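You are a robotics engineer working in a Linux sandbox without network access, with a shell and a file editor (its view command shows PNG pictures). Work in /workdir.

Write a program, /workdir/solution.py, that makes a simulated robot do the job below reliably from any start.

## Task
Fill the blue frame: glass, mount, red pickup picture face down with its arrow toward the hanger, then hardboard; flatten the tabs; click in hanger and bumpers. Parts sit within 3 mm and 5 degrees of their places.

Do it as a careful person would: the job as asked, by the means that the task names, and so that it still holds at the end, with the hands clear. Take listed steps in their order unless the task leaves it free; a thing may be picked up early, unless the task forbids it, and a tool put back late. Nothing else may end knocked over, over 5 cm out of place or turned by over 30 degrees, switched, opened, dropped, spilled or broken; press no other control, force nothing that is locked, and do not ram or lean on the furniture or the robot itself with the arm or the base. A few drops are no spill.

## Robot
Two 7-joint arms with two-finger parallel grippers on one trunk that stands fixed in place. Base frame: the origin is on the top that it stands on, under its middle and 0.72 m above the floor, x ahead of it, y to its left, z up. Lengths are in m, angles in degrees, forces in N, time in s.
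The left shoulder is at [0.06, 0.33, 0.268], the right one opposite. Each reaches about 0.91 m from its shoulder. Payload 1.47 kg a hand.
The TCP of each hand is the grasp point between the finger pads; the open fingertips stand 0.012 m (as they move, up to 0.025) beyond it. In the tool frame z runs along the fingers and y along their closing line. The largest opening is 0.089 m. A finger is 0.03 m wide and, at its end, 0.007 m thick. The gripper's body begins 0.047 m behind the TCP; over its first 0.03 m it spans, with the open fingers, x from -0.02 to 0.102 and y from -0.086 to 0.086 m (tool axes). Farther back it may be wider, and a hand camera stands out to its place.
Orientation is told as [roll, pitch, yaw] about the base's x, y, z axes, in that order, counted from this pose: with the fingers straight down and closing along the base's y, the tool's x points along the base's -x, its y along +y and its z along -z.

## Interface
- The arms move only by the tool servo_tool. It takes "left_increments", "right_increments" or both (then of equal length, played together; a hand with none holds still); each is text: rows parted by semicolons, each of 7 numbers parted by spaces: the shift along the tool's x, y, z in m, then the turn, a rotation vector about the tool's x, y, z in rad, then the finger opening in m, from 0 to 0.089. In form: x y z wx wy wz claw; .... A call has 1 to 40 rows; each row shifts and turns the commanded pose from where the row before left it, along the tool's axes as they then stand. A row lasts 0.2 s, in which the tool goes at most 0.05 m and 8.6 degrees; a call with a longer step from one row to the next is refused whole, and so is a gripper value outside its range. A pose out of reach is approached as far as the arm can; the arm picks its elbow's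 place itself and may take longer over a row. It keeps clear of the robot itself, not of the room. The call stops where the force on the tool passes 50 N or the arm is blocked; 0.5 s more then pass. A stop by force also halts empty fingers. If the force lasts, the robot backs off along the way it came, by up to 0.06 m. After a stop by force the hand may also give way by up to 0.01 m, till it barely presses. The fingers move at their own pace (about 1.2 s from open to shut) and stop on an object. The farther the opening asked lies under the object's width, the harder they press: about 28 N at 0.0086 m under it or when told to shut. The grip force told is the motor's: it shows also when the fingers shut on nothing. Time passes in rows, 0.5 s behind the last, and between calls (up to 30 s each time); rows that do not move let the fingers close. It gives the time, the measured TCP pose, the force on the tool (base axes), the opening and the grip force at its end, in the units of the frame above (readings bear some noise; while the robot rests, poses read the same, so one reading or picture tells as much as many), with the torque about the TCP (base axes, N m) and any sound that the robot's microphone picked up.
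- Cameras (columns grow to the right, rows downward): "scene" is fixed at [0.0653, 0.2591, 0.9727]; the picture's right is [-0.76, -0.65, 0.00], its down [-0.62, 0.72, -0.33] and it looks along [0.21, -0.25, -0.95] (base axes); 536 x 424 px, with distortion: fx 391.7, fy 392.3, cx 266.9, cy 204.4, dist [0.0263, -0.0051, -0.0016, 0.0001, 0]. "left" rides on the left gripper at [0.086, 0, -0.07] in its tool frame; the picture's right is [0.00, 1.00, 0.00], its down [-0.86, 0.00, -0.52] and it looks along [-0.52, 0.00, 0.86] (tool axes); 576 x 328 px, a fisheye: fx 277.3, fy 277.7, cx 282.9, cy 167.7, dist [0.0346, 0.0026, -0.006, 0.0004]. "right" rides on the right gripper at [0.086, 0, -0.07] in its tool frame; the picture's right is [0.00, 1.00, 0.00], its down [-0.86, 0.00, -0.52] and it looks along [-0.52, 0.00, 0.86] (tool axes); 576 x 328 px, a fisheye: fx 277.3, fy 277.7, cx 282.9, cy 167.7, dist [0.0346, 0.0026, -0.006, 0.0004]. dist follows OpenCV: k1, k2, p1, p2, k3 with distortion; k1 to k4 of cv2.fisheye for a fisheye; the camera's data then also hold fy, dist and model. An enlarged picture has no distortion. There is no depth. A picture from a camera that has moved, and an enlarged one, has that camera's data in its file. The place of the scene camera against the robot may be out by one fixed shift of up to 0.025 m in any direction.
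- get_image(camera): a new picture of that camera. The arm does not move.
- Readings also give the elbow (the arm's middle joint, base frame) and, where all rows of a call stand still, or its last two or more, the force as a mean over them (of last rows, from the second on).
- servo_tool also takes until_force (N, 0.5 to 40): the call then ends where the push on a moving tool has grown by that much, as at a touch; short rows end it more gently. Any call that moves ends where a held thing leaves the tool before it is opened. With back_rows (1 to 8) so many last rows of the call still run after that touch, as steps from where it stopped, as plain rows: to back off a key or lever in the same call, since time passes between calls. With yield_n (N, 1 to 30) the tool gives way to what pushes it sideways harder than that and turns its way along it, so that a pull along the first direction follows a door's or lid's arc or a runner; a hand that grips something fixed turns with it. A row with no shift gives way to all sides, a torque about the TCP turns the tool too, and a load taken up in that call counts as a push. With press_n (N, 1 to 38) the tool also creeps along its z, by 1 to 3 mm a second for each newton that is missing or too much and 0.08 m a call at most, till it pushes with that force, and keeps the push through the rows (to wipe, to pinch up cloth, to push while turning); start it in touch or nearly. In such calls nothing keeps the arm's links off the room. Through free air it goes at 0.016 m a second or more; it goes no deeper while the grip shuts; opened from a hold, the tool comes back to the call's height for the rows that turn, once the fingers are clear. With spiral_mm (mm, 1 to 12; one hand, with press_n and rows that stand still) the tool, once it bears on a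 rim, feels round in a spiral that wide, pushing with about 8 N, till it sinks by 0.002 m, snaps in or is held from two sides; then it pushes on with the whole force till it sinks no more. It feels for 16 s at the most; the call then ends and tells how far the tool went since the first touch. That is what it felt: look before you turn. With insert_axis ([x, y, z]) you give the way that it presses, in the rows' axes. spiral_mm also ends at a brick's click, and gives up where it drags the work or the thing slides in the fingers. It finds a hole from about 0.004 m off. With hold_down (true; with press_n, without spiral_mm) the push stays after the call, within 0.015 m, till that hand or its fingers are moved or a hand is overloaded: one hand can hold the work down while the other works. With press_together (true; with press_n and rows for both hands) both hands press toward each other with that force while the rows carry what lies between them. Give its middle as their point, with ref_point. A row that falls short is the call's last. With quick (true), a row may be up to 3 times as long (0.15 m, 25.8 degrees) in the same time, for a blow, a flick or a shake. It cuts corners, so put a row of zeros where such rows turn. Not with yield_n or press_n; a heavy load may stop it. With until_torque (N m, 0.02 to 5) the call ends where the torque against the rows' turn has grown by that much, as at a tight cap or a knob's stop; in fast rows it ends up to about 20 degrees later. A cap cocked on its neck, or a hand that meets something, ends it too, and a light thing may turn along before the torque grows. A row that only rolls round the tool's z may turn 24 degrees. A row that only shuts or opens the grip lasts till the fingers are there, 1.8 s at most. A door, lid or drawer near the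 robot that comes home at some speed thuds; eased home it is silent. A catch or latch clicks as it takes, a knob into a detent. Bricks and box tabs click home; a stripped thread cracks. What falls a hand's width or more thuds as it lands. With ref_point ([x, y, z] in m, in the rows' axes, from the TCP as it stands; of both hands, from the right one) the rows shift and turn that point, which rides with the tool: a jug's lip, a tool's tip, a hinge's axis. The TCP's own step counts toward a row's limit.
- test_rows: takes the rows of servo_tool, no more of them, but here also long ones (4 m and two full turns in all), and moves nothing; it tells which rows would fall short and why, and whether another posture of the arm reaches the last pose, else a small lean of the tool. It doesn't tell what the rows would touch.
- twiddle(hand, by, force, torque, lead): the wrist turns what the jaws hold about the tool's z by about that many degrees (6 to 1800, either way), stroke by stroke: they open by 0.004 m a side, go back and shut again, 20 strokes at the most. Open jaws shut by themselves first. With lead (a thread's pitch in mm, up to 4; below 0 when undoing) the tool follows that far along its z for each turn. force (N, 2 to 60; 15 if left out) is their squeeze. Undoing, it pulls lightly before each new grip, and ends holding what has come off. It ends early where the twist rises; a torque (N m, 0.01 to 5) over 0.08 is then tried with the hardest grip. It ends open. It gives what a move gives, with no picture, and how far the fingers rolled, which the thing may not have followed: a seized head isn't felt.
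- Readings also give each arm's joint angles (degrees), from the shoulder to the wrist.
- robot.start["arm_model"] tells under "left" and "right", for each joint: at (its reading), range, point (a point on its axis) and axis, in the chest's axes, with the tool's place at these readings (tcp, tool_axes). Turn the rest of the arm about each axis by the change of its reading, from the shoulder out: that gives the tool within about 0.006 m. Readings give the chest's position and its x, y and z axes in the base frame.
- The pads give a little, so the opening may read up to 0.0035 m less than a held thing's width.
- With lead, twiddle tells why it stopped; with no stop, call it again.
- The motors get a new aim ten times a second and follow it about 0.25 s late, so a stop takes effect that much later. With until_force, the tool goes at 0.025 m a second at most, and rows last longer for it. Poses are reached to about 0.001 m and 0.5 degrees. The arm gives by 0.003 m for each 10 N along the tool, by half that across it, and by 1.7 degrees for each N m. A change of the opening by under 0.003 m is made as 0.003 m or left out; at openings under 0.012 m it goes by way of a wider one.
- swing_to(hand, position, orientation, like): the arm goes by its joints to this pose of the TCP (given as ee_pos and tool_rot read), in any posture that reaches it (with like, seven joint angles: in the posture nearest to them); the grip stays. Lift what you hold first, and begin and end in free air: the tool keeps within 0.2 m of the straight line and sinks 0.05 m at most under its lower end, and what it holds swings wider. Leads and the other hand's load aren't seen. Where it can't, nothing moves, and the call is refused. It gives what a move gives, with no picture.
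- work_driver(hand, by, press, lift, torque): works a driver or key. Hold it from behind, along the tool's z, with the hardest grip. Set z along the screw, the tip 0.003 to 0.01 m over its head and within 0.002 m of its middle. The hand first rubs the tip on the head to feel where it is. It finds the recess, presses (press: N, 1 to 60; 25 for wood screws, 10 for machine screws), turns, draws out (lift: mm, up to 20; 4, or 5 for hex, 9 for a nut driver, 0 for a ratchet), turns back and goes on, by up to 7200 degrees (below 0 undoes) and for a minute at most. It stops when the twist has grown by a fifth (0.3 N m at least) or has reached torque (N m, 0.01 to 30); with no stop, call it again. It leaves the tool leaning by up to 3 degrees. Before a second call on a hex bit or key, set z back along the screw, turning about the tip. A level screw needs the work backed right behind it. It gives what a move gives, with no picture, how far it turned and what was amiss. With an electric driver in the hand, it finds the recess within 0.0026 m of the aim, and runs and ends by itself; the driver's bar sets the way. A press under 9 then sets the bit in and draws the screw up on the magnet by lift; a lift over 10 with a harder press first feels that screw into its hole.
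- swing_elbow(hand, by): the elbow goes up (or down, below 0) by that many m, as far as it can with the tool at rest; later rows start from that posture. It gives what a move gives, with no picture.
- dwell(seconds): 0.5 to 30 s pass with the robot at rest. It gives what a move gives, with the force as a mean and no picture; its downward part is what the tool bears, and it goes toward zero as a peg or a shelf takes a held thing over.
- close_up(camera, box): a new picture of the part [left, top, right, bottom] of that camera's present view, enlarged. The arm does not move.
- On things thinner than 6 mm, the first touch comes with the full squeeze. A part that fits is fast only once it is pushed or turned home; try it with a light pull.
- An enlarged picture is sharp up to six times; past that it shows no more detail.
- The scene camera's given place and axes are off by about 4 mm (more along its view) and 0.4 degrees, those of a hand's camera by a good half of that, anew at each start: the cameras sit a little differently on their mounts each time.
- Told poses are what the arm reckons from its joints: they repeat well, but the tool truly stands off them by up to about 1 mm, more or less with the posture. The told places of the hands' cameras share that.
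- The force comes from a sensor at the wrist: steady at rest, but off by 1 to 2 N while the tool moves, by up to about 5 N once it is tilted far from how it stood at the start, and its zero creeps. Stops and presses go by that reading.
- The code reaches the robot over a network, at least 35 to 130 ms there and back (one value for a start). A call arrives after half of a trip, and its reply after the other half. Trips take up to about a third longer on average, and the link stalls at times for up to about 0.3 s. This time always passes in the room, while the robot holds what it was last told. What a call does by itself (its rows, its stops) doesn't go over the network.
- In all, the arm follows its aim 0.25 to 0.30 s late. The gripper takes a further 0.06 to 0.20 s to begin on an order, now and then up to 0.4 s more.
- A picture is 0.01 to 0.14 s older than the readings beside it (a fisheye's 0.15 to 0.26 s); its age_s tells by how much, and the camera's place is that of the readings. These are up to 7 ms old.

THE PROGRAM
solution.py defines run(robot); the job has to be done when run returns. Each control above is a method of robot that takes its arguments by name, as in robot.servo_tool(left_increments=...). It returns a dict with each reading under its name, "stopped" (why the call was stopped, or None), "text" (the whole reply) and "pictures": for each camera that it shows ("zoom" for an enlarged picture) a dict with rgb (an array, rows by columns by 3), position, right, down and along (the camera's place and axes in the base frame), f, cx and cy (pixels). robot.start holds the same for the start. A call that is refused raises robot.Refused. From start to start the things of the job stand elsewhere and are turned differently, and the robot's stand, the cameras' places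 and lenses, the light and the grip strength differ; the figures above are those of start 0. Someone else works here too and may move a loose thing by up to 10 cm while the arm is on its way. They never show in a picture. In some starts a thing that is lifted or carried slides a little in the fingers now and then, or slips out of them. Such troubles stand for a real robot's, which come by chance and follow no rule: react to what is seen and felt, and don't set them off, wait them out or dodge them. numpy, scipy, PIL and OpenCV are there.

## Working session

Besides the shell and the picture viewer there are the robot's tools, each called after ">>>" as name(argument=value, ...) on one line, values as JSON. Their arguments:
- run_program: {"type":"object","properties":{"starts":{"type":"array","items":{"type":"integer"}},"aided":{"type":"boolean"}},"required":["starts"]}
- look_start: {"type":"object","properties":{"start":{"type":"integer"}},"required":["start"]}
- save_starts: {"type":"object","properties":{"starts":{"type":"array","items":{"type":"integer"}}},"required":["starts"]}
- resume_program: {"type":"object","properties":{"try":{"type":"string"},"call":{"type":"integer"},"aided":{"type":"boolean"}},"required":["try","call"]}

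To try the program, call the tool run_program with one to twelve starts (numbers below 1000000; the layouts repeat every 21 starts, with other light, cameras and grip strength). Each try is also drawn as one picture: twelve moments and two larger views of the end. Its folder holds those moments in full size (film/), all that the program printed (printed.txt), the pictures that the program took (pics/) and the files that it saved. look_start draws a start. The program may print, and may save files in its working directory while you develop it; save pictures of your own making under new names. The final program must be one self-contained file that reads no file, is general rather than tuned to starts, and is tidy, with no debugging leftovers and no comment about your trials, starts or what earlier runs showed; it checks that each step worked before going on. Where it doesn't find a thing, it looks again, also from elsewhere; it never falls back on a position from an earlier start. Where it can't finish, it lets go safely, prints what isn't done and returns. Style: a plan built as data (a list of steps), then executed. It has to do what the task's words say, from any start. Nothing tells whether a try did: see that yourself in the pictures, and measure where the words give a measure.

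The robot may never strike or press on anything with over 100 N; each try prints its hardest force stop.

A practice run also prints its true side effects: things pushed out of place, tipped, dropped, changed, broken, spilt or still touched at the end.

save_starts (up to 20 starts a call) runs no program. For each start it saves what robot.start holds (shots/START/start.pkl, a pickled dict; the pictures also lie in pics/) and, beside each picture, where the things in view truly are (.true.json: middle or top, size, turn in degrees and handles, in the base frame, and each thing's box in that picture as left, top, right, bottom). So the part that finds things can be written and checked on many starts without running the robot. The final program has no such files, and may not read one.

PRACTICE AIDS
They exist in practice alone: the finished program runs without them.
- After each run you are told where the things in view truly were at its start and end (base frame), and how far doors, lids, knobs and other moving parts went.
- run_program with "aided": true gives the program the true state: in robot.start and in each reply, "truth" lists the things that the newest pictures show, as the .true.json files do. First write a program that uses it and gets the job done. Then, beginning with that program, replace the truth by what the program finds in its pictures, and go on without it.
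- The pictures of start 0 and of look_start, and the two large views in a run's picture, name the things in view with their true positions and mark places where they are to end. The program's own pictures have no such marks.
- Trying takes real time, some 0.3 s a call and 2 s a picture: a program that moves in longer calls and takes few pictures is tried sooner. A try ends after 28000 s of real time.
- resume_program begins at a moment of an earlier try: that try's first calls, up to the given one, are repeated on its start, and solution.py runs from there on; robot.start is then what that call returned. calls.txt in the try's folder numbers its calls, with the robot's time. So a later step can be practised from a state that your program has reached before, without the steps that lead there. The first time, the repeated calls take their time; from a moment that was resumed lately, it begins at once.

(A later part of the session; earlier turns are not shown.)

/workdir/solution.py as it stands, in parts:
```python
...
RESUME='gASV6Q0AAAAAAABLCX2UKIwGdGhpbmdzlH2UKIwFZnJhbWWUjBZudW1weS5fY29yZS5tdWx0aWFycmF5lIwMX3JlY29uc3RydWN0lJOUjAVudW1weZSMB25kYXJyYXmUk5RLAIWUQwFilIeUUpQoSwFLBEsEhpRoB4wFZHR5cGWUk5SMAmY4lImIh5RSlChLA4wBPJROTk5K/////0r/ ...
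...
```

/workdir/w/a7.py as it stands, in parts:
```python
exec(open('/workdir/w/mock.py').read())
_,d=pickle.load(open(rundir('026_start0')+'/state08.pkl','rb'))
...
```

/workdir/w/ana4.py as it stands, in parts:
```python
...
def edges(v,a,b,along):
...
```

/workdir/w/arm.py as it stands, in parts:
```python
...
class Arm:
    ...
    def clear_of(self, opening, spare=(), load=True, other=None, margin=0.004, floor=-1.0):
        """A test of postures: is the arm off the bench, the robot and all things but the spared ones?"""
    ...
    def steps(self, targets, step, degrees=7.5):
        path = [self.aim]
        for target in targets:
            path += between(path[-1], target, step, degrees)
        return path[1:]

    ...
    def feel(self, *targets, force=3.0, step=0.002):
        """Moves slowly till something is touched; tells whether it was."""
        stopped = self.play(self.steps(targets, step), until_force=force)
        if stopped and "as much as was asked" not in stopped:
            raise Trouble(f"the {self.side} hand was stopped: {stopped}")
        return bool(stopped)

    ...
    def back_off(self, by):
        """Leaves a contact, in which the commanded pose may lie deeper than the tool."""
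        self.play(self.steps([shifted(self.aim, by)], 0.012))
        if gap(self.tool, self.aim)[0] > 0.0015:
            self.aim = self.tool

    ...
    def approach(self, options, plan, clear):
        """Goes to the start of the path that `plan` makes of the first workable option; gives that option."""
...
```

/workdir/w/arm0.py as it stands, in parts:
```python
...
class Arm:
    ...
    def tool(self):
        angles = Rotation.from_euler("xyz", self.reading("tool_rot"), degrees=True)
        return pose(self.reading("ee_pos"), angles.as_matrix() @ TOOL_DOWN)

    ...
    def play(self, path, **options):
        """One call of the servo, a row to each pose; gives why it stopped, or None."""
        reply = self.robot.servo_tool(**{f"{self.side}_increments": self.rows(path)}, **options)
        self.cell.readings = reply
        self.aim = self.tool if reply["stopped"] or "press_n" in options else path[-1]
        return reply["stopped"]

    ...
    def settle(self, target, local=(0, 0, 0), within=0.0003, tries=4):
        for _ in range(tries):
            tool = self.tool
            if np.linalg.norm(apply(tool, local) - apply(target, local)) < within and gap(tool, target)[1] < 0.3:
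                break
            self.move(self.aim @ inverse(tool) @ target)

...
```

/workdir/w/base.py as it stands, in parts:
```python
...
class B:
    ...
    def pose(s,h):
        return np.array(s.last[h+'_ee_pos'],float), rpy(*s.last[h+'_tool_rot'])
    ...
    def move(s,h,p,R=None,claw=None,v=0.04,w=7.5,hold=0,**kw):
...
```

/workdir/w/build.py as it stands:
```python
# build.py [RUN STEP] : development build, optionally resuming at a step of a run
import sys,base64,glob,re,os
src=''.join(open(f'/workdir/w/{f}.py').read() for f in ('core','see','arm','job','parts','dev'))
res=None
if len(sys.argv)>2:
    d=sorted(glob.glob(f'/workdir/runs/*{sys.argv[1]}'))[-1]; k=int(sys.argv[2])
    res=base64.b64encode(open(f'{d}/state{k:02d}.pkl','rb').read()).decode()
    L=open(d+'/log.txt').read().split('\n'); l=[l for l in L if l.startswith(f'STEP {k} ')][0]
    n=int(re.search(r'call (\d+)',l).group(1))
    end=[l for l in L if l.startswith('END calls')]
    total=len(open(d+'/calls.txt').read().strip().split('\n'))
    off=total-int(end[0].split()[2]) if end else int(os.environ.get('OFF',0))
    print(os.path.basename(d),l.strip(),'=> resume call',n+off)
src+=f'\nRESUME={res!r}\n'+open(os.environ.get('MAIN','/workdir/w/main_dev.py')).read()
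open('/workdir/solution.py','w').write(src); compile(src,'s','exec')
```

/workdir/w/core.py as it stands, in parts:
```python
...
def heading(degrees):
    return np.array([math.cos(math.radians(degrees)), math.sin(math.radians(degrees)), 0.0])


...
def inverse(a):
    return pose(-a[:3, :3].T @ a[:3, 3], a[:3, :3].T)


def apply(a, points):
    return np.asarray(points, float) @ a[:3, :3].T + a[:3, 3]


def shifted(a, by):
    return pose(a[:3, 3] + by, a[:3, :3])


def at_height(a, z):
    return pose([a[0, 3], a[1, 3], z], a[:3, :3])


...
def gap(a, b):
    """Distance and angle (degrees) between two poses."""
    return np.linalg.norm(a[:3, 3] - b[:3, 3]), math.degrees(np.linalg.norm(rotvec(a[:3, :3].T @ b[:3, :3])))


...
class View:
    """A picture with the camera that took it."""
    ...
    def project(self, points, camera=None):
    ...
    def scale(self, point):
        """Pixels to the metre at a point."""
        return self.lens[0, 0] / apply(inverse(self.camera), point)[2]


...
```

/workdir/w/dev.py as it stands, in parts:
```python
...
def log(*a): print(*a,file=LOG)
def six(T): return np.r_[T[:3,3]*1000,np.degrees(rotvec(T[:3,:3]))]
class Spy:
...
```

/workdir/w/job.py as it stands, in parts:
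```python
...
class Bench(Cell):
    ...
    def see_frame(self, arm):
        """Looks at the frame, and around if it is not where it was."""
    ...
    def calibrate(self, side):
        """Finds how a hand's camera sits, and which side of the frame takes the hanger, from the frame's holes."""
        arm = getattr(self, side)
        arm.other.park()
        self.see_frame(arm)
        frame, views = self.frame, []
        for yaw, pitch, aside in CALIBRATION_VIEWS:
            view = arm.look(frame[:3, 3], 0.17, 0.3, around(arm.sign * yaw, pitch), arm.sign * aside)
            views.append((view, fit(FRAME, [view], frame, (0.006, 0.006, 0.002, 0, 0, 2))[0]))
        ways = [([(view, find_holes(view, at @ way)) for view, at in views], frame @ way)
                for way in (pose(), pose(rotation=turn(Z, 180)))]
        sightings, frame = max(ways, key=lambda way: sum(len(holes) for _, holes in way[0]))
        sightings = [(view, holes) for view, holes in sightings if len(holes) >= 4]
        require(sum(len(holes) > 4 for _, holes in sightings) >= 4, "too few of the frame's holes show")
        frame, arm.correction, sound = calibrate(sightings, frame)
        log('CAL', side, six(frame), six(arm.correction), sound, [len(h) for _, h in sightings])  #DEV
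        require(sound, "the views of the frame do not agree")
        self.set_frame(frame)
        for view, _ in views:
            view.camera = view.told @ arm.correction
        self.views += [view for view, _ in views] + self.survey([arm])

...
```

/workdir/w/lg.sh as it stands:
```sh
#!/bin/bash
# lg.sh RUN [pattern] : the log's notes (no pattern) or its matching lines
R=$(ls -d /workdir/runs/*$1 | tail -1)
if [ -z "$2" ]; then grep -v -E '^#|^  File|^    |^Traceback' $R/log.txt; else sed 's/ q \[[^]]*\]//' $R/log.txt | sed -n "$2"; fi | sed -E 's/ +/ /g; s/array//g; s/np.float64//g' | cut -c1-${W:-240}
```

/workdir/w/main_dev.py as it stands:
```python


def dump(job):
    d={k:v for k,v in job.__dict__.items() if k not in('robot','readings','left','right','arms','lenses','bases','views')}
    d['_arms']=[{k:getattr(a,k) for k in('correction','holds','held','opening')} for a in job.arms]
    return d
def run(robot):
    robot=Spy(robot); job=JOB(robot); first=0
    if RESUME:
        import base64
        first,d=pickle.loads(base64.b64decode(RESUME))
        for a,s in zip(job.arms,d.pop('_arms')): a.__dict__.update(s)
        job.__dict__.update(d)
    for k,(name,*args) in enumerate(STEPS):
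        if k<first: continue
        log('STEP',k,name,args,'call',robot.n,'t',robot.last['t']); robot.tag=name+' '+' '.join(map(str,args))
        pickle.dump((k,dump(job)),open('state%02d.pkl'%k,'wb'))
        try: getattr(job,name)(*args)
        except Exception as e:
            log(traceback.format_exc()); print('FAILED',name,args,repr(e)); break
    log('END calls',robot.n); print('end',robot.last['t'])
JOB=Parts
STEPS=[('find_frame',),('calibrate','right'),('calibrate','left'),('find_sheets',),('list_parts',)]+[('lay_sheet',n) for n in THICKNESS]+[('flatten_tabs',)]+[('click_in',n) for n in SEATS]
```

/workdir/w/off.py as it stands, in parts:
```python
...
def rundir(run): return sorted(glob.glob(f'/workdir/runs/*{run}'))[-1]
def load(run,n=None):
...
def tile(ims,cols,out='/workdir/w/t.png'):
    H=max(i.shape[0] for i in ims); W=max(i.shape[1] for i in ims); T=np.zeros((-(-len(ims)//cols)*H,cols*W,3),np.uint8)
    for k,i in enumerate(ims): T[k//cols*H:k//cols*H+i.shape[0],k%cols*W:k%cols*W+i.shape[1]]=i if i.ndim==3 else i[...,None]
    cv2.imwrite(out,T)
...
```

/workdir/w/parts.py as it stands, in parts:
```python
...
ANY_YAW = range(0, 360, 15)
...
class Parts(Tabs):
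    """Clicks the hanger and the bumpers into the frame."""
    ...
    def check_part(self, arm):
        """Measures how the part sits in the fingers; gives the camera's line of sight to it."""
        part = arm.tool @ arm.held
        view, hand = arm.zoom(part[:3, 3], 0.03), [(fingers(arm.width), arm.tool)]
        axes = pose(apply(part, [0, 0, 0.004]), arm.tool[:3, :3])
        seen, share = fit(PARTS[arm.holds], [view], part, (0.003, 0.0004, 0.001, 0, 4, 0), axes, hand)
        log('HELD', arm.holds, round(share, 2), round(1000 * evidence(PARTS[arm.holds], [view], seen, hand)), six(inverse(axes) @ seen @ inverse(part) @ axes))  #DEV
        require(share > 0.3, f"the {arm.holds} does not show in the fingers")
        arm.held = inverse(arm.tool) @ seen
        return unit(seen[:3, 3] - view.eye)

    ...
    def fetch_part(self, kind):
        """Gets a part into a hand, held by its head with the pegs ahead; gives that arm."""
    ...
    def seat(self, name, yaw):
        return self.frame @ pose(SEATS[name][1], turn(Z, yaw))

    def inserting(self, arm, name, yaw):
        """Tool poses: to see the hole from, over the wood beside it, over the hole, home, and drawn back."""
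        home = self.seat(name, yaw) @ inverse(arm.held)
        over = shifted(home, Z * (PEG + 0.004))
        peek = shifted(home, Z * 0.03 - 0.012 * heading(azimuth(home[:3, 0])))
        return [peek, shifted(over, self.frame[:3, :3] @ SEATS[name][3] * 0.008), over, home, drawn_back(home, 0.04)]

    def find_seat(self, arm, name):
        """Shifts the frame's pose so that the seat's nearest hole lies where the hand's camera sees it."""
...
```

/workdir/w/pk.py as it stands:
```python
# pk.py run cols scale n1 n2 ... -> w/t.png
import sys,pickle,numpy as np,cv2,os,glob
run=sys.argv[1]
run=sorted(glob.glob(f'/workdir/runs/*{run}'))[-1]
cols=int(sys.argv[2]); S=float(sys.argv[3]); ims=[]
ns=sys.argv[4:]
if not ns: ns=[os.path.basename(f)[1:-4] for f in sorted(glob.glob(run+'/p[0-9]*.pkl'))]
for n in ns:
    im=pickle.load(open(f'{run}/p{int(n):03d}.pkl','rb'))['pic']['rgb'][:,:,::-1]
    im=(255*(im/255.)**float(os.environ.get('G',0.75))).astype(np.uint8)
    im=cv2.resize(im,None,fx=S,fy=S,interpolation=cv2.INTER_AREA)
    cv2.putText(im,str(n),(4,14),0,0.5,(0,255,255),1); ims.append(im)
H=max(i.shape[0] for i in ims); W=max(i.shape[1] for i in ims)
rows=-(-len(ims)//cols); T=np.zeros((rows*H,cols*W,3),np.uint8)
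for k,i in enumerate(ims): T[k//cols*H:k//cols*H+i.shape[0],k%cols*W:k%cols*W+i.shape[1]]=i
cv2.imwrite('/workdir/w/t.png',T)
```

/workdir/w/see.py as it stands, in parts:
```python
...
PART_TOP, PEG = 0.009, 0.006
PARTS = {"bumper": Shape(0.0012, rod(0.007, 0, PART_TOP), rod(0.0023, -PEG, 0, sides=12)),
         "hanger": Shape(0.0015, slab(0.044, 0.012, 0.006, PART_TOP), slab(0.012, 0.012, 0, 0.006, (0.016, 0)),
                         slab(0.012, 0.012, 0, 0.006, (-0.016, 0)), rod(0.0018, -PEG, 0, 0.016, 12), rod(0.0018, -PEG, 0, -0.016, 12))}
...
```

>>> resume_program(try="027_start4", call=183, aided=true)

```text
start 4: the program ran to its end; ended at 854 s after 405 calls; force stops 0; side effects: fp bumper is still touched; picture: runs/028_start4/film.png
truly, at the start (base frame, m): blue frame middle [0.295, 0.01, 0.011], turned 90.0 degrees; glass pane middle [0.332, 0.285, 0.069], turned 90.0 degrees; window mount middle [0.294, 0.285, 0.069], turned 90.0 degrees; red pickup picture middle [0.256, 0.285, 0.069], turned 90.0 degrees; small hardboard back middle [0.218, 0.285, 0.069], turned 90.0 degrees; wall bumper middle [0.389, -0.174, 0.008], turned -91.0 degrees; wall bumper middle [0.146, -0.228, 0.008], turned 132.0 degrees; wall bumper middle [0.194, -0.208, 0.008], turned -108.0 degrees; wall bumper middle [0.187, -0.254, 0.008], turned 74.0 degrees; brass hanger middle [0.178, -0.151, 0.006], turned 9.0 degrees; left steel tab middle [0.295, -0.083, 0.026], turned to 100.0 degrees (shut 0.0, open 100.0); right steel tab middle [0.295, 0.103, 0.026], turned to 100.0 degrees (shut 0.0, open 100.0); far left steel tab middle [0.227, -0.04, 0.026], turned to 100.0 degrees (shut 0.0, open 100.0); far right steel tab middle [0.227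, 0.06, 0.026], turned to 100.0 degrees (shut 0.0, open 100.0); scrap tray middle [0.29, -0.5, 0.013], turned 90.0 degrees
truly, at the end (base frame, m): blue frame middle [0.299, 0.011, 0.011], turned 90.0 degrees; glass pane middle [0.299, 0.011, 0.011], turned 90.0 degrees; window mount middle [0.299, 0.011, 0.013], turned 90.0 degrees; small hardboard back middle [0.298, 0.011, 0.016], turned 90.0 degrees; wall bumper middle [0.224, -0.091, 0.032], turned 89.0 degrees; wall bumper middle [0.374, -0.091, 0.022], turned 117.0 degrees; wall bumper middle [0.223, 0.112, 0.022], turned -93.0 degrees; wall bumper middle [0.375, 0.111, 0.022], turned 81.0 degrees; brass hanger middle [0.376, 0.01, 0.022], turned -90.0 degrees; far left steel tab middle [0.239, -0.039, 0.019], turned to -0.0 degrees (shut 0.0, open 100.0); left steel tab middle [0.298, -0.073, 0.019], turned to -0.0 degrees (shut 0.0, open 100.0); near left steel tab middle [0.357, -0.04, 0.019], turned to -0.0 degrees (shut 0.0, open 100.0); far right steel tab middle [0.24, 0.061, 0.019], turned to -0.0 degrees (shut 0.0, open 100.0); right steel tab middle [0.299, 0.095, 0.019], turned to -0.0 degrees (shut 0.0, open 100.0); near right steel tab middle [0.358, 0.06, 0.019], turned to -0.0 degrees (shut 0.0, open 100.0); rag middle [0.005, -0.14, 0.002], its own corners [[0.096, -0.243, 0.001], [0.115, -0.214, 0.003], [-0.101, -0.205, 0.004], [-0.112, -0.21, 0.001]], 50% lying open
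truly, parts that move: left steel tab turns from 0 (shut) to 100 (open) degrees: 100 at the start, -0 to 100 on the way, -0 at the end; right steel tab turns from 0 (shut) to 100 (open) degrees: 100 at the start, -0 to 100 on the way, -0 at the end; far left steel tab turns from 0 (shut) to 100 (open) degrees: 100 at the start, -0 to 100 on the way, -0 at the end; far right steel tab turns from 0 (shut) to 100 (open) degrees: 100 at the start, -0 to 100 on the way, -0 at the end; near right steel tab turns from 0 (shut) to 100 (open) degrees: 100 at the start, -0 to 100 on the way, -0 at the end; near left steel tab turns from 0 (shut) to 100 (open) degrees: 100 at the start, -0 to 100 on the way, -0 at the end
FAILED click_in ['bumper 4'] Trouble('the bumper does not go into its seat')
end 853.6
```

```bash
cd /workdir; w/lg.sh 028_start4 | grep -v 'TRUE.*tab' | cut -c1-130
```

```text
STEP 9 flatten_tabs [] call 2 t 322.7
TABS [0.21, 0.22, 0.04, 0.01, 0.02, 0.06]
TAB 3 (0, 0, 0) 20 -0.4 [-4.7 -4.7 26.5]
TAB 1 (0, 0, 0) 20 -0.3 [-4.4 -4.4 28.2]
TAB 2 (0, 0, 0) 20 -0.4 [-3.1 -3.6 27.2]
TABS [0.2, 1.6, 1.94, 2.1, 0.01, 0.06]
TAB 5 (0, 0, 0) 20 -0.3 [-5.3 4.7 26.7]
TAB 4 (0, 0, 0) 20 -0.2 [-5.4 4.6 28.6]
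TAB 0 (0, 0, 0) 20 -0.2 [-4.1 3.3 27.2]
TABS [1.53, 1.6, 1.9, 2.05, 2.05, 1.78]
 TRUE blue frame [0.299, 0.01, 0.011] 90.0 0 [0.002, 0.02] 
STEP 10 click_in ['hanger'] call 111 t 487.0
FOUND hanger 90 [ 177.6 -150.08 6.14] 9 {0: 63, 90: 137, 180: 83}
 TRUE brass hanger [0.178, -0.151, 0.006] 9.0 90 [0.0, 0.012] 
HOVER right hanger 144 [ 0.44 0. -0.02 -0. 0.02 0. ]
DOWN [-0.24 0.13 0.07 -0.13 0. -0.12]
WIDTH 44.1
HELD hanger 0.56 109 [ 2.32 0.32 0.46 -0. 5.7 0. ]
HOVER left hanger 53 [ 1.37 -0.98 0. -0. 0. -0.08]
DOWN [ 0.28 -0.22 0.26 0. 0.06 0.06]
WIDTH 12.5
HELD hanger 0.68 76 [-0.94 0.3 0.19 -0. -1.14 0. ]
HOLE [0.15 0.12 0. ]
HELD hanger 0.72 79 [-0.46 -0.3 0.41 -0. -0.74 0. ]
LEVEL -2.7
PEG [0. 0.] [-0. -0.41] 4.4 [-0.4 0.1 1. ]
TOP 1.0
PRESS 30 [-8.7 9. 30.1] 1
 TRUE brass hanger [0.376, 0.01, 0.022] -90.0 0 [0.014, 0.029] 
 TRUE blue frame [0.299, 0.01, 0.011] 90.0 0 [0.002, 0.02] 
STEP 11 click_in ['bumper 1'] call 169 t 569.4
FOUND bumper 0 [ 146.19 -227.56 5.68] 0 {0: 27, 90: 17, 180: 24}
 TRUE wall bumper [0.389, -0.174, 0.008] -91.0 0 [0.0, 0.015] 
 TRUE wall bumper [0.146, -0.228, 0.008] 132.0 0 [0.0, 0.015] 
 TRUE wall bumper [0.194, -0.208, 0.008] -108.0 0 [0.0, 0.015] 
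 TRUE wall bumper [0.187, -0.254, 0.008] 74.0 0 [0.0, 0.015] 
HOVER right bumper 33 [-0.3 -0.27 0. 0. 0. 0. ]
DOWN [-0.24 -0.21 -0.3 -0.08 -0.1 -0.19]
WIDTH 13.6
HELD bumper 0.69 29 [-1.62 0.39 1.12 -0. 0.7 -0. ]
HOLE [-0.69 0.13 0. ]
HELD bumper 0.65 31 [-0.32 -0.25 0.55 -0. 1.4 0. ]
LEVEL -0.9
PEG [0. 0.] [-0.32 -0.16] 4.4 [ 0.1 -0.5 0.9]
TOP 1.1
PRESS 30 [-10.7 -7.1 29.1] 1
 TRUE wall bumper [0.389, -0.174, 0.008] -91.0 0 [0.0, 0.015] 
 TRUE wall bumper [0.376, -0.091, 0.022] 118.0 0 [0.014, 0.029] 
 TRUE wall bumper [0.194, -0.208, 0.008] -108.0 0 [0.0, 0.015] 
 TRUE wall bumper [0.187, -0.254, 0.008] 74.0 0 [0.0, 0.015] 
 TRUE blue frame [0.3, 0.01, 0.011] 90.0 0 [0.002, 0.02] 
STEP 12 click_in ['bumper 2'] call 216 t 629.7
FOUND bumper 0 [ 186.65 -254.32 4.81] 0 {0: 24, 90: 15, 180: 21}
 TRUE wall bumper [0.389, -0.174, 0.008] -91.0 0 [0.0, 0.015] 
 TRUE wall bumper [0.376, -0.091, 0.022] 118.0 0 [0.014, 0.029] 
 TRUE wall bumper [0.194, -0.208, 0.008] -108.0 0 [0.0, 0.015] 
 TRUE wall bumper [0.187, -0.254, 0.008] 74.0 0 [0.0, 0.015] 
HOVER right bumper 37 [-1.28 0.48 0. 0. 0. 0. ]
DOWN [-0.64 0.35 -0.32 0.1 0.1 -0. ]
WIDTH 13.6
HELD bumper 0.67 27 [-2.47 0.05 1.66 -0. -0.51 -0. ]
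HOLE [ 0.08 0.29 -0. ]
HELD bumper 0.63 31 [ 0.94 0.09 -0.25 -0. 2.19 -0. ]
LEVEL -1.8
PEG [0. 0.] [-0.4 -0.35] 4.7 [ 0.3 -0.7 0.8]
TOP 0.7
PRESS 30 [ -8.2 -12.3 29.4] 1
 TRUE wall bumper [0.389, -0.174, 0.008] -91.0 0 [0.0, 0.015] 
 TRUE wall bumper [0.376, -0.09, 0.022] 118.0 0 [0.014, 0.029] 
 TRUE wall bumper [0.194, -0.208, 0.008] -108.0 0 [0.0, 0.015] 
 TRUE wall bumper [0.376, 0.112, 0.022] 82.0 0 [0.014, 0.029] 
 TRUE blue frame [0.3, 0.011, 0.011] 90.0 0 [0.002, 0.02] 
STEP 13 click_in ['bumper 3'] call 266 t 692.6
FOUND bumper 0 [ 193.92 -208.31 5.1 ] 0 {0: 28, 90: 16, 180: 25}
 TRUE wall bumper [0.389, -0.174, 0.008] -91.0 0 [0.0, 0.015] 
 TRUE wall bumper [0.376, -0.09, 0.022] 118.0 0 [0.014, 0.029] 
 TRUE wall bumper [0.194, -0.208, 0.008] -108.0 0 [0.0, 0.015] 
 TRUE wall bumper [0.376, 0.112, 0.022] 82.0 0 [0.014, 0.029] 
HOVER right bumper 34 [-0.64 0.33 0. 0. 0. 0. ]
DOWN [-0.24 0.43 0.45 -0.1 -0.1 -0. ]
WIDTH 13.6
HELD bumper 0.6 28 [-0.48 -0.36 -0.02 0. 3.46 0. ]
HOLE [-0.29 0.27 -0. ]
HELD bumper 0.64 25 [-1.83 0.86 1.83 0. -3.63 0. ]
LEVEL -2.2
PEG [0. 0.] [0.23 0.23] 2.0 [ 0.1 -0.5 0.1]
PEG [1.1 0. ] [1.53 0.01] 0.0 [ 0. -0.3 0.3]
PEG [0. 1.1] [-0.27 1.21] 1.5 [ 0.2 -0.8 0.2]
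PEG [-1.1 0. ] [-1.55 -0.27] 1.6 [ 0.1 -0.5 -0.1]
PEG [-0. -1.1] [-0.37 -1.17] 4.9 [0. 0.3 0.6]
TOP 0.7
PRESS 30 [ -4.7 -10.8 28.4] 1
 TRUE wall bumper [0.389, -0.174, 0.008] -91.0 0 [0.0, 0.015] 
 TRUE wall bumper [0.376, -0.09, 0.022] 118.0 0 [0.014, 0.029] 
 TRUE wall bumper [0.223, 0.112, 0.022] -93.0 0 [0.014, 0.029] 
 TRUE wall bumper [0.375, 0.112, 0.022] 82.0 0 [0.014, 0.029] 
 TRUE blue frame [0.3, 0.011, 0.011] 90.0 0 [0.002, 0.02] 
STEP 14 click_in ['bumper 4'] call 327 t 765.8
FOUND bumper 0 [ 389.02 -173.94 5.17] 0 {0: 32, 90: 16, 180: 28}
 TRUE wall bumper [0.389, -0.174, 0.008] -91.0 0 [0.0, 0.015] 
 TRUE wall bumper [0.376, -0.09, 0.022] 118.0 0 [0.014, 0.029] 
 TRUE wall bumper [0.223, 0.112, 0.022] -93.0 0 [0.014, 0.029] 
 TRUE wall bumper [0.375, 0.112, 0.022] 82.0 0 [0.014, 0.029] 
HOVER right bumper 29 [1.18 0.3 0. 0. 0. 0. ]
DOWN [0. 0.15 0.01 0. 0. 0.2 ]
WIDTH 13.6
HELD bumper 0.6 26 [-1.86 0.22 2.18 0. 2.67 -0. ]
HOLE [-0.66 0.31 0. ]
HELD bumper 0.63 25 [-1.2 -0.19 0.89 0. -7.14 -0. ]
LEVEL -4.1
PEG [0. 0.] [-0.17 0.22] 1.8 [-0.1 -0.5 0.1]
PEG [1.1 0. ] [1.3 0.25] 0.4 [-0.2 -0.2 0.6]
PEG [0. 1.1] [-0.03 1.45] 0.4 [ 0.1 -0.8 0.1]
PEG [-1.1 0. ] [-1.27 0.62] 1.8 [-0.1 -0.1 -0.2]
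PEG [-0. -1.1] [ 0.33 -0.86] -0.1 [ 0. -0.4 0. ]
PEG [2. 0.] [ 2.13 -0.45] 0.1 [-0.1 -0.5 0.6]
PEG [1.41 1.41] [1.63 1.28] -0.1 [-0.1 -0.6 0.7]
PEG [0. 2.] [-0.2 1.87] 0.1 [ 0. -0.7 0. ]
PEG [-1.41 1.41] [-1.38 1.77] 0.0 [ 0.1 -0.5 0.6]
PEG [-2. 0.] [-2.61 -0.37] 1.1 [ 1. -0.7 0.2]
PEG [-1.41 -1.41] [-1.38 -1.74] 0.0 [ 0.2 -0.4 0.1]
PEG [-0. -2.] [ 0.19 -2.29] 0.0 [-0.1 -0.5 0.4]
PEG [ 1.41 -1.41] [ 1.32 -1.34] 0.2 [ 0. -0.5 0.4]
<run_path>.Trouble: the bumper does not go into its seat

END calls 405
```

```bash
cd /workdir; w/lg.sh 028_start4 '/STEP 13/,$p' | grep -E 'pic|HELD|LEVEL' | cut -c1-100
```

```text
#269 pic right [226, 67, 342, 184] click_in bumper 3
#273 pic right [224, 67, 341, 183] click_in bumper 3
#275 pic right [225, 68, 341, 185] click_in bumper 3
#281 pic right [215, 79, 352, 217] click_in bumper 3
#287 pic right [139, 0, 426, 288] click_in bumper 3
#288 pic right [217, 131, 352, 267] click_in bumper 3
HELD bumper 0.6 28 [-0.48 -0.36 -0.02 0. 3.46 0. ]
#291 pic right [220, 70, 346, 195] click_in bumper 3
#292 pic right [216, 131, 352, 267] click_in bumper 3
HELD bumper 0.64 25 [-1.83 0.86 1.83 0. -3.63 0. ]
LEVEL -2.2
#330 pic right [225, 68, 341, 185] click_in bumper 4
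#332 pic right [225, 68, 342, 184] click_in bumper 4
#334 pic right [225, 68, 342, 185] click_in bumper 4
#338 pic right [216, 98, 349, 231] click_in bumper 4
#344 pic right [140, 0, 427, 287] click_in bumper 4
#345 pic right [220, 152, 349, 281] click_in bumper 4
HELD bumper 0.6 26 [-1.86 0.22 2.18 0. 2.67 -0. ]
#348 pic right [228, 104, 341, 216] click_in bumper 4
#349 pic right [222, 153, 348, 279] click_in bumper 4
HELD bumper 0.63 25 [-1.2 -0.19 0.89 0. -7.14 -0. ]
LEVEL -4.1
```

```bash
cd /workdir; python w/pk.py 028_start4 3 0.75 288 291 292 345 348 349
```

```text
(no output)
```

View /workdir/w/t.png

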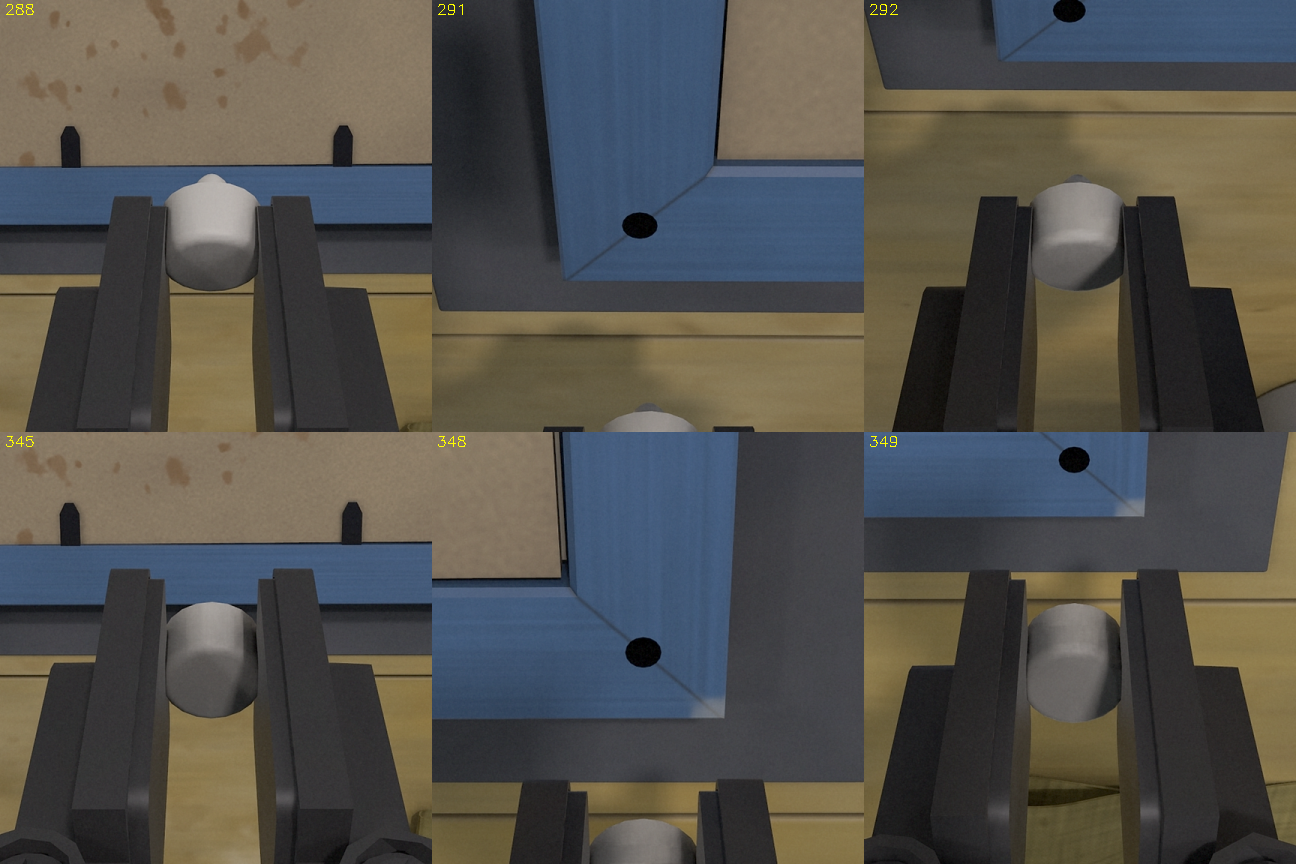

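```bash
cd /workdir; cat > w/a8.py <<'E'
exec(open('/workdir/w/mock.py').read())
_,d=pickle.load(open(rundir('028_start4')+'/state14.pkl','rb')); C=d['_arms'][1]['correction']; ims=[]
at=pose([0.38902,-0.17394,0.006])
for P in load('028_start4',[330,332,334,338]):
    v=View(P['pic'],C); c=v.project(apply(at,[0,0,0.002])); S=4; h=48*v.scale(at[:3,3])/4500*1.2
    M=np.array([[160/h,0,160-c[0]*160/h],[0,160/h,160-c[1]*160/h]])
    im=cv2.warpAffine((255*(v.rgb[:,:,::-1]/255.)**.7).astype(np.uint8),M,(320,320),flags=cv2.INTER_CUBIC); im2=im.copy()
    for p in v.project(PARTS['bumper'].edges(at,v)[0]): cv2.circle(im2,tuple(np.round(M@[*p,1]).astype(int)),1,(0,0,255),-1)
    ims+=[im,im2]
tile(ims[::2]+ims[1::2],4)
E
python w/a8.py
```

```text
(no output)
```

View /workdir/w/t.png

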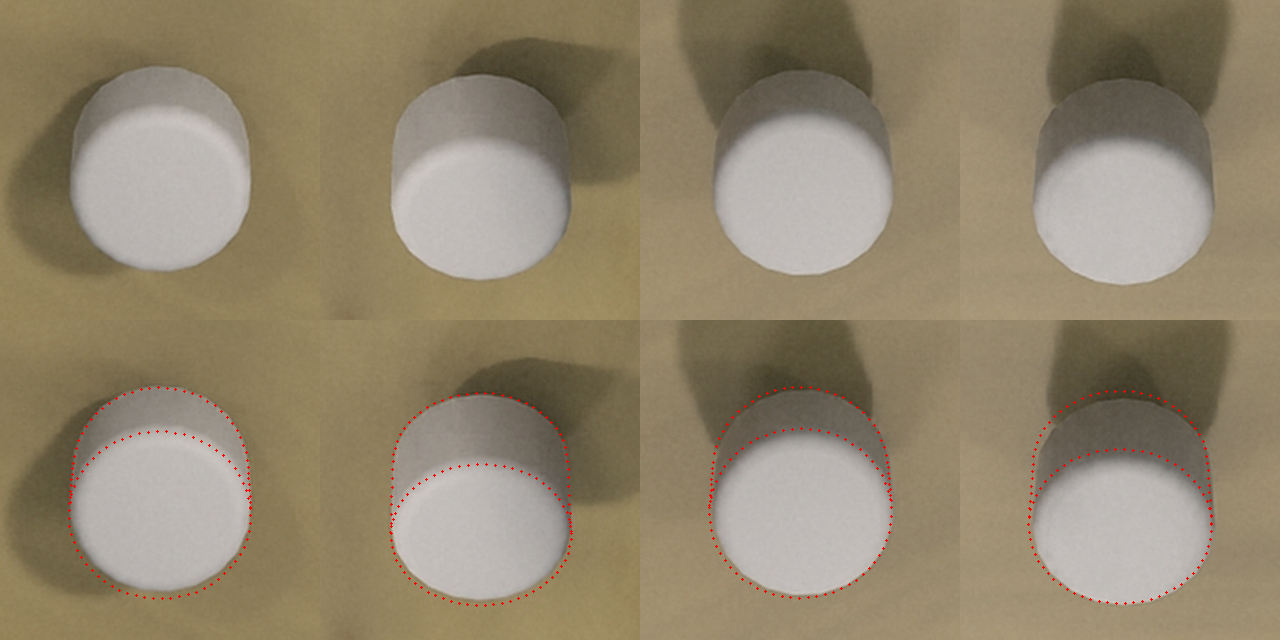

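```bash
cd /workdir; sed -i 's/rod(0.007, 0, PART_TOP), rod(0.0023/rod(0.0069, 0, 0.0085), rod(0.0023/' w/see.py
sed -i 's/(0.003, 0.0004, 0.001, 0, 4, 0), axes, hand)/(0.003, 0.0004, 0, 0, 1.5, 0), axes, hand)/' w/parts.py
cat > w/x3.py <<'E'
def run(robot):
    import base64
    robot=Spy(robot); job=Parts(robot); first,d=pickle.loads(base64.b64decode(RESUME))
    for a,s in zip(job.arms,d.pop('_arms')): a.__dict__.update(s)
    job.__dict__.update(d); name='bumper 1'; self=job
    arm=job.fetch_part('bumper'); self.see_frame(arm); self.check_part(arm)
    yaws = sorted(ANY_YAW, key=lambda yaw: gap(arm.aim, self.inserting(arm, name, yaw)[0])[1])
    yaw = arm.approach(yaws, lambda yaw: self.inserting(arm, name, yaw), arm.clear_of(0.028, spare=["frame"], load=False))
    self.find_seat(arm,name); sight=self.check_part(arm)
    _, beside, over, _, _ = self.inserting(arm, name, yaw)
    arm.move(shifted(beside, Z * 0.006)); arm.feel(shifted(beside, -Z * 0.012), force=2)
    level = arm.tool[2, 3]; error = level - (over[2, 3] - 0.004); log('LEVEL',error*1000)
    arm.held = inverse(arm.tool) @ shifted(arm.tool @ arm.held, -error * sight / sight[2])
    arm.move(shifted(arm.aim, Z * 0.004))
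    for mode in ('f3','f9','yield','press'):
      for r,a in ((0.8,0),(0.8,180),(1.3,90),(1.3,270),(1.3,0),(1.3,180),(1.9,45),(1.9,225)):
        arm.move(self.inserting(arm, name, yaw)[0]); self.find_seat(arm,name); self.check_part(arm)
        _, _, over, home, away = self.inserting(arm, name, yaw)
        arm.settle(shifted(over, r*heading(a)/1000), apply(arm.held, [0, 0, -PEG]))
        miss = (apply(arm.tool @ arm.held, [0, 0, -PEG]) - self.seat(name, yaw)[:3, 3]) * 1000
        t=at_height(arm.aim, home[2, 3]+0.001); t0=arm.tool
        if mode=='f3': arm.feel(t)
        elif mode=='f9': arm.feel(at_height(arm.aim, home[2, 3]),force=9)
        elif mode=='yield': arm.play(arm.steps([t],0.001),until_force=9,yield_n=1); arm.aim=arm.tool
        else: arm.feel(t); arm.play([arm.aim]*6,press_n=8); arm.aim=arm.tool
        log('PEG',mode,miss[:2],'r %.2f'%np.linalg.norm(miss[:2]),'depth',round((level - arm.tool[2, 3]) * 1000, 1),arm.force,six(inverse(t0)@arm.tool)[[0,1,3,4,5]],self.clicks)
        arm.back_off(Z*0.012)
E
MAIN=w/x3.py python w/build.py 028_start4 11
```

```text
028_start4 STEP 11 click_in ['bumper 1'] call 169 t 569.4 => resume call 352
```

>>> resume_program(try="028_start4", call=352)

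```text
start 4: the program ran to its end; ended at 829 s after 279 calls; force stops 0; side effects: fp bumper is still touched; picture: runs/029_start4/film.png
truly, at the start (base frame, m): blue frame middle [0.295, 0.01, 0.011], turned 90.0 degrees; glass pane middle [0.332, 0.285, 0.069], turned 90.0 degrees; window mount middle [0.294, 0.285, 0.069], turned 90.0 degrees; red pickup picture middle [0.256, 0.285, 0.069], turned 90.0 degrees; small hardboard back middle [0.218, 0.285, 0.069], turned 90.0 degrees; wall bumper middle [0.389, -0.174, 0.008], turned -91.0 degrees; wall bumper middle [0.146, -0.228, 0.008], turned 132.0 degrees; wall bumper middle [0.194, -0.208, 0.008], turned -108.0 degrees; wall bumper middle [0.187, -0.254, 0.008], turned 74.0 degrees; brass hanger middle [0.178, -0.151, 0.006], turned 9.0 degrees; left steel tab middle [0.295, -0.083, 0.026], turned to 100.0 degrees (shut 0.0, open 100.0); right steel tab middle [0.295, 0.103, 0.026], turned to 100.0 degrees (shut 0.0, open 100.0); far left steel tab middle [0.227, -0.04, 0.026], turned to 100.0 degrees (shut 0.0, open 100.0); far right steel tab middle [0.227, 0.06, 0.026], turned to 100.0 degrees (shut 0.0, open 100.0); scrap tray middle [0.29, -0.5, 0.013], turned 90.0 degrees
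truly, at the end (base frame, m): blue frame middle [0.299, 0.009, 0.011], turned 89.0 degrees; glass pane middle [0.299, 0.009, 0.011], turned 90.0 degrees; window mount middle [0.299, 0.009, 0.013], turned 90.0 degrees; red pickup picture middle [0.299, 0.01, 0.014], turned 89.0 degrees; small hardboard back middle [0.298, 0.01, 0.016], turned 90.0 degrees; wall bumper middle [0.389, -0.174, 0.008], turned -91.0 degrees; wall bumper middle [0.371, -0.093, 0.031], turned 117.0 degrees; wall bumper middle [0.194, -0.208, 0.008], turned -108.0 degrees; wall bumper middle [0.187, -0.254, 0.008], turned 74.0 degrees; brass hanger middle [0.376, 0.008, 0.022], turned -91.0 degrees; near left steel tab middle [0.357, -0.042, 0.019], turned to -0.0 degrees (shut 0.0, open 100.0); left steel tab middle [0.298, -0.075, 0.019], turned to -0.0 degrees (shut 0.0, open 100.0); far left steel tab middle [0.239, -0.04, 0.019], turned to -0.0 degrees (shut 0.0, open 100.0); near right steel tab middle [0.358, 0.058, 0.019], turned to -0.0 degrees (shut 0.0, open 100.0); right steel tab middle [0.3, 0.093, 0.019], turned to -0.0 degrees (shut 0.0, open 100.0); far right steel tab middle [0.24, 0.06, 0.019], turned to -0.0 degrees (shut 0.0, open 100.0)
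truly, parts that move: left steel tab turns from 0 (shut) to 100 (open) degrees: 100 at the start, -0 to 100 on the way, -0 at the end; right steel tab turns from 0 (shut) to 100 (open) degrees: 100 at the start, -0 to 100 on the way, -0 at the end; far left steel tab turns from 0 (shut) to 100 (open) degrees: 100 at the start, -0 to 100 on the way, -0 at the end; far right steel tab turns from 0 (shut) to 100 (open) degrees: 100 at the start, -0 to 100 on the way, -0 at the end; near right steel tab turns from 0 (shut) to 100 (open) degrees: 100 at the start, -0 to 100 on the way, -0 at the end; near left steel tab turns from 0 (shut) to 100 (open) degrees: -0 at the start, -0 to -0 on the way, -0 at the end
```

```bash
cd /workdir; w/lg.sh 029_start4 | grep -v -E 'TRUE' | cut -c1-130 | awk '/^HELD/{h=$0;next} /^HOLE/{o=$0;next} {print $0 " | " substr(h,13) }' | cut -c1-175; cat runs/029_start4/printed.txt | tail -3
```

```text
FOUND bumper 0 [ 146. -227.81 6.55] 0 {0: 36, 90: 15, 180: 30} | 
HOVER right bumper 39 [ 0.47 -0.16 0. 0. 0. 0. ] | 
DOWN [-0.22 0.25 -0.24 -0. -0.2 -0. ] | 
WIDTH 13.6 | 
LEVEL 0.8388124192331148 | 0.63 28 [-0.23 -0.62 0. -0. 0.6 -0. ]
PEG f3 [0.92 0.41] r 1.01 depth 0.6 [ 0. -0.4 0.3] [1.5 0.71 0. 0. 0. ] 1 | 0.6 28 [ 0.01 -0.12 0. -0. -1.6 -0. ]
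PEG f3 [-1.03 -0.06] r 1.04 depth 4.8 [ 0.4 -0.6 1.2] [ 3.27 0.33 -0.1 0.1 -0. ] 1 | 0.63 27 [ 0.31 0.4 0. 0. -0.02 0. ]
PEG f3 [-0.38 1.07] r 1.14 depth 2.0 [ 0. -0.6 -0.3] [ 1.59 -0.18 -0.03 -0. -0.09] 1 | 0.6 27 [-0.35 -1.16 -0. -0. -1.37 -0. ]
PEG f3 [-0.52 -1.24] r 1.35 depth 1.1 [ 0.1 -0.6 -0.1] [ 2.32 -0.29 0. 0. 0. ] 1 | 0.64 28 [ 0.59 0.79 0. -0. 1.3 0. ]
PEG f3 [1.13 0.45] r 1.21 depth 0.2 [ 0. -0.5 0.4] [1.56 0.01 0. 0. 0. ] 1 | 0.61 27 [-0.15 -0.28 0. -0. -0.43 -0. ]
PEG f3 [-1.15 -0.04] r 1.16 depth 2.1 [ 0.1 -0.6 -0.1] [ 1.78 -0. 0. 0. 0. ] 1 | 0.61 27 [-0.06 0.47 0. 0. -0.13 0. ]
PEG f3 [1.27 1.44] r 1.92 depth -0.1 [ 0.3 -0.6 0.2] [1.95 0.01 0. 0. 0. ] 1 | 0.62 27 [-0.09 0.12 0. -0. 0.24 0. ]
PEG f3 [-0.92 -1.46] r 1.73 depth 0.0 [ 0. -0.6 0.3] [ 1.34 -0.29 -0.04 -0. -0.09] 1 | 0.61 28 [ 0.05 -0.21 0. -0. -0.26 -0. ]
PEG f9 [ 0.79 -0.37] r 0.87 depth 0.8 [-0.3 -0.9 0.5] [ 1.54 0. -0.1 -0. -0. ] 1 | 0.62 27 [-0.02 -0.05 0. -0. 0.42 -0. ]
PEG f9 [-0.32 0.21] r 0.39 depth 4.8 [-0.6 -0.8 2.9] [ 2.97 -0.2 0. 0. 0. ] 1 | 0.62 27 [-0.06 0.07 -0. 0. 0.01 0. ]
PEG f9 [-0.14 1.45] r 1.46 depth 2.9 [-0.1 -0.6 0. ] [ 1.77 0.8 -0.04 -0. -0.09] 1 | 0.59 28 [-0.19 -0.26 0. 0. 0.52 -0. ]
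PEG f9 [ 0.08 -1.25] r 1.25 depth 5.0 [-1.1 -0.5 2.6] [ 3.09 -0.99 0. -0.1 0. ] 1 | 0.6 27 [ 0.08 0.15 0. -0. -0.29 -0. ]
PEG f9 [ 1.79 -0.46] r 1.85 depth 0.1 [ 0.1 -0.5 0.6] [ 0.97 -0.89 -0. 0.1 -0. ] 1 | 0.6 29 [-0.23 -0.06 0. -0. -0.62 -0. ]
PEG f9 [-1.37 -0.38] r 1.42 depth 5.0 [ 0.5 -0.8 3.6] [ 3.4 -0.27 0. 0. 0. ] 1 | 0.62 28 [ 0.11 0.14 -0. 0. 0.37 0. ]
PEG f9 [0.99 1.28] r 1.62 depth 0.3 [-0.3 -0.8 0.5] [ 1.82 -0.19 0. 0. 0. ] 1 | 0.59 27 [ 0.11 -0.21 -0. -0. -0.14 -0. ]
PEG f9 [-1.72 -1.35] r 2.19 depth 0.1 [-0.1 -0.8 0.8] [ 1.53 -0.09 0. 0. 0. ] 1 | 0.62 28 [-0.01 0.26 0. 0. -0.25 0. ]
PEG yield [ 0.65 -0.73] r 0.98 depth 0.7 [-0.4 -0.8 0.9] [ 1.87 -0.29 0. 0. 0. ] 1 | 0.63 28 [-0. 0.06 0. 0. 0.18 0. ]
PEG yield [-0.39 0.36] r 0.53 depth 4.7 [ 0. -0.7 0.1] [3.17 0.31 0. 0. 0. ] 1 | 0.63 28 [ 0.18 -0.1 -0. 0. 0.79 0. ]
PEG yield [0.01 0.95] r 0.95 depth 2.0 [ 0. -0.5 -0.1] [ 1.71 -0.09 -0.14 -0.2 -0.09] 1 | 0.61 28 [ 0.14 -0.07 0. 0. -0.26 0. ]
PEG yield [-0.58 -1.64] r 1.74 depth 0.3 [ 0. -0.6 0.6] [ 2.98 -0.41 0. 0. 0. ] 1 | 0.6 26 [-0.38 -0.14 0. 0. -0.48 0. ]
PEG yield [ 1.58 -0.03] r 1.58 depth 0.6 [-0.3 -1. 0.7] [ 0.85 0.09 0. -0.1 -0. ] 1 | 0.62 29 [ 0.37 0.03 -0. 0. -0.12 -0. ]
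PEG yield [-1.26 0.35] r 1.31 depth 4.9 [ 0.3 -0.6 0.7] [ 3.54 -0.01 0. 0. 0. ] 1 | 0.62 29 [ 0.03 -0.07 0. -0. 0.34 -0. ]
PEG yield [1.45 1.2 ] r 1.88 depth 0.2 [-0.2 -0.6 0.8] [ 2.44 -0.06 -0.1 0. -0. ] 1 | 0.6 28 [0.15 0.14 0. 0. 0.25 0. ]
PEG yield [-1.33 -1.1 ] r 1.73 depth 0.4 [-0.1 -0.5 0.6] [ 1.35 0. -0.03 -0.1 -0.09] 1 | 0.62 28 [-0.46 0.42 0. 0. -0.77 0. ]
PEG press [ 0.59 -0.39] r 0.71 depth 0.7 [-0.1 -2.4 8.9] [ 1.63 -0.1 0.07 -0. 0.19] 1 | 0.6 28 [ 0.19 -0.7 0. -0. 0.39 0. ]
PEG press [-0.58 -0.46] r 0.74 depth 5.2 [ 0.1 -2.5 8.8] [ 3.35 -0.9 0. 0.2 0. ] 1 | 0.62 26 [-0. 0.69 0. -0. 0.05 0. ]
PEG press [-0.1 1.91] r 1.91 depth 5.3 [-0.4 -2.9 9.5] [2.72 1.01 0.03 0.2 0.09] 1 | 0.62 29 [-0.21 -0.49 -0. -0. -0.22 -0. ]
PEG press [-0.1 -1.42] r 1.43 depth 5.4 [ 0.1 -0.6 9. ] [ 2.76 -0.66 0.2 0.2 -0. ] 1 | 0.63 27 [ 0.55 0.83 0. -0. -0.08 -0. ]
PEG press [ 1.31 -0.45] r 1.38 depth 0.4 [-0.5 -2.1 9. ] [ 1.59 -0.01 -0.06 0.3 0.09] 1 | 0.6 29 [-0.21 -0.93 0. 0. 0.41 0. ]
PEG press [-0.9 0.36] r 0.97 depth 5.2 [ 0.7 -2. 6.9] [ 2.83 -0.04 0. 0.2 -0. ] 1 | 0.61 28 [-0.27 0.3 0. 0. -0.51 0. ]
PEG press [1.34 1.41] r 1.95 depth 0.3 [-0.1 -2.3 8.8] [1.96 0.18 0.04 0.2 0.09] 1 | 0.59 29 [ 0.2 -0.25 -0. -0. 0.5 -0. ]
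PEG press [-1.47 -0.82] r 1.69 depth 5.1 [ 1.2 -2.1 6.9] [ 2.85 -0.09 0.13 0.2 0.09] 1 | 0.61 27 [ 0.09 0.26 0. 0. -0.3 0. ]
```

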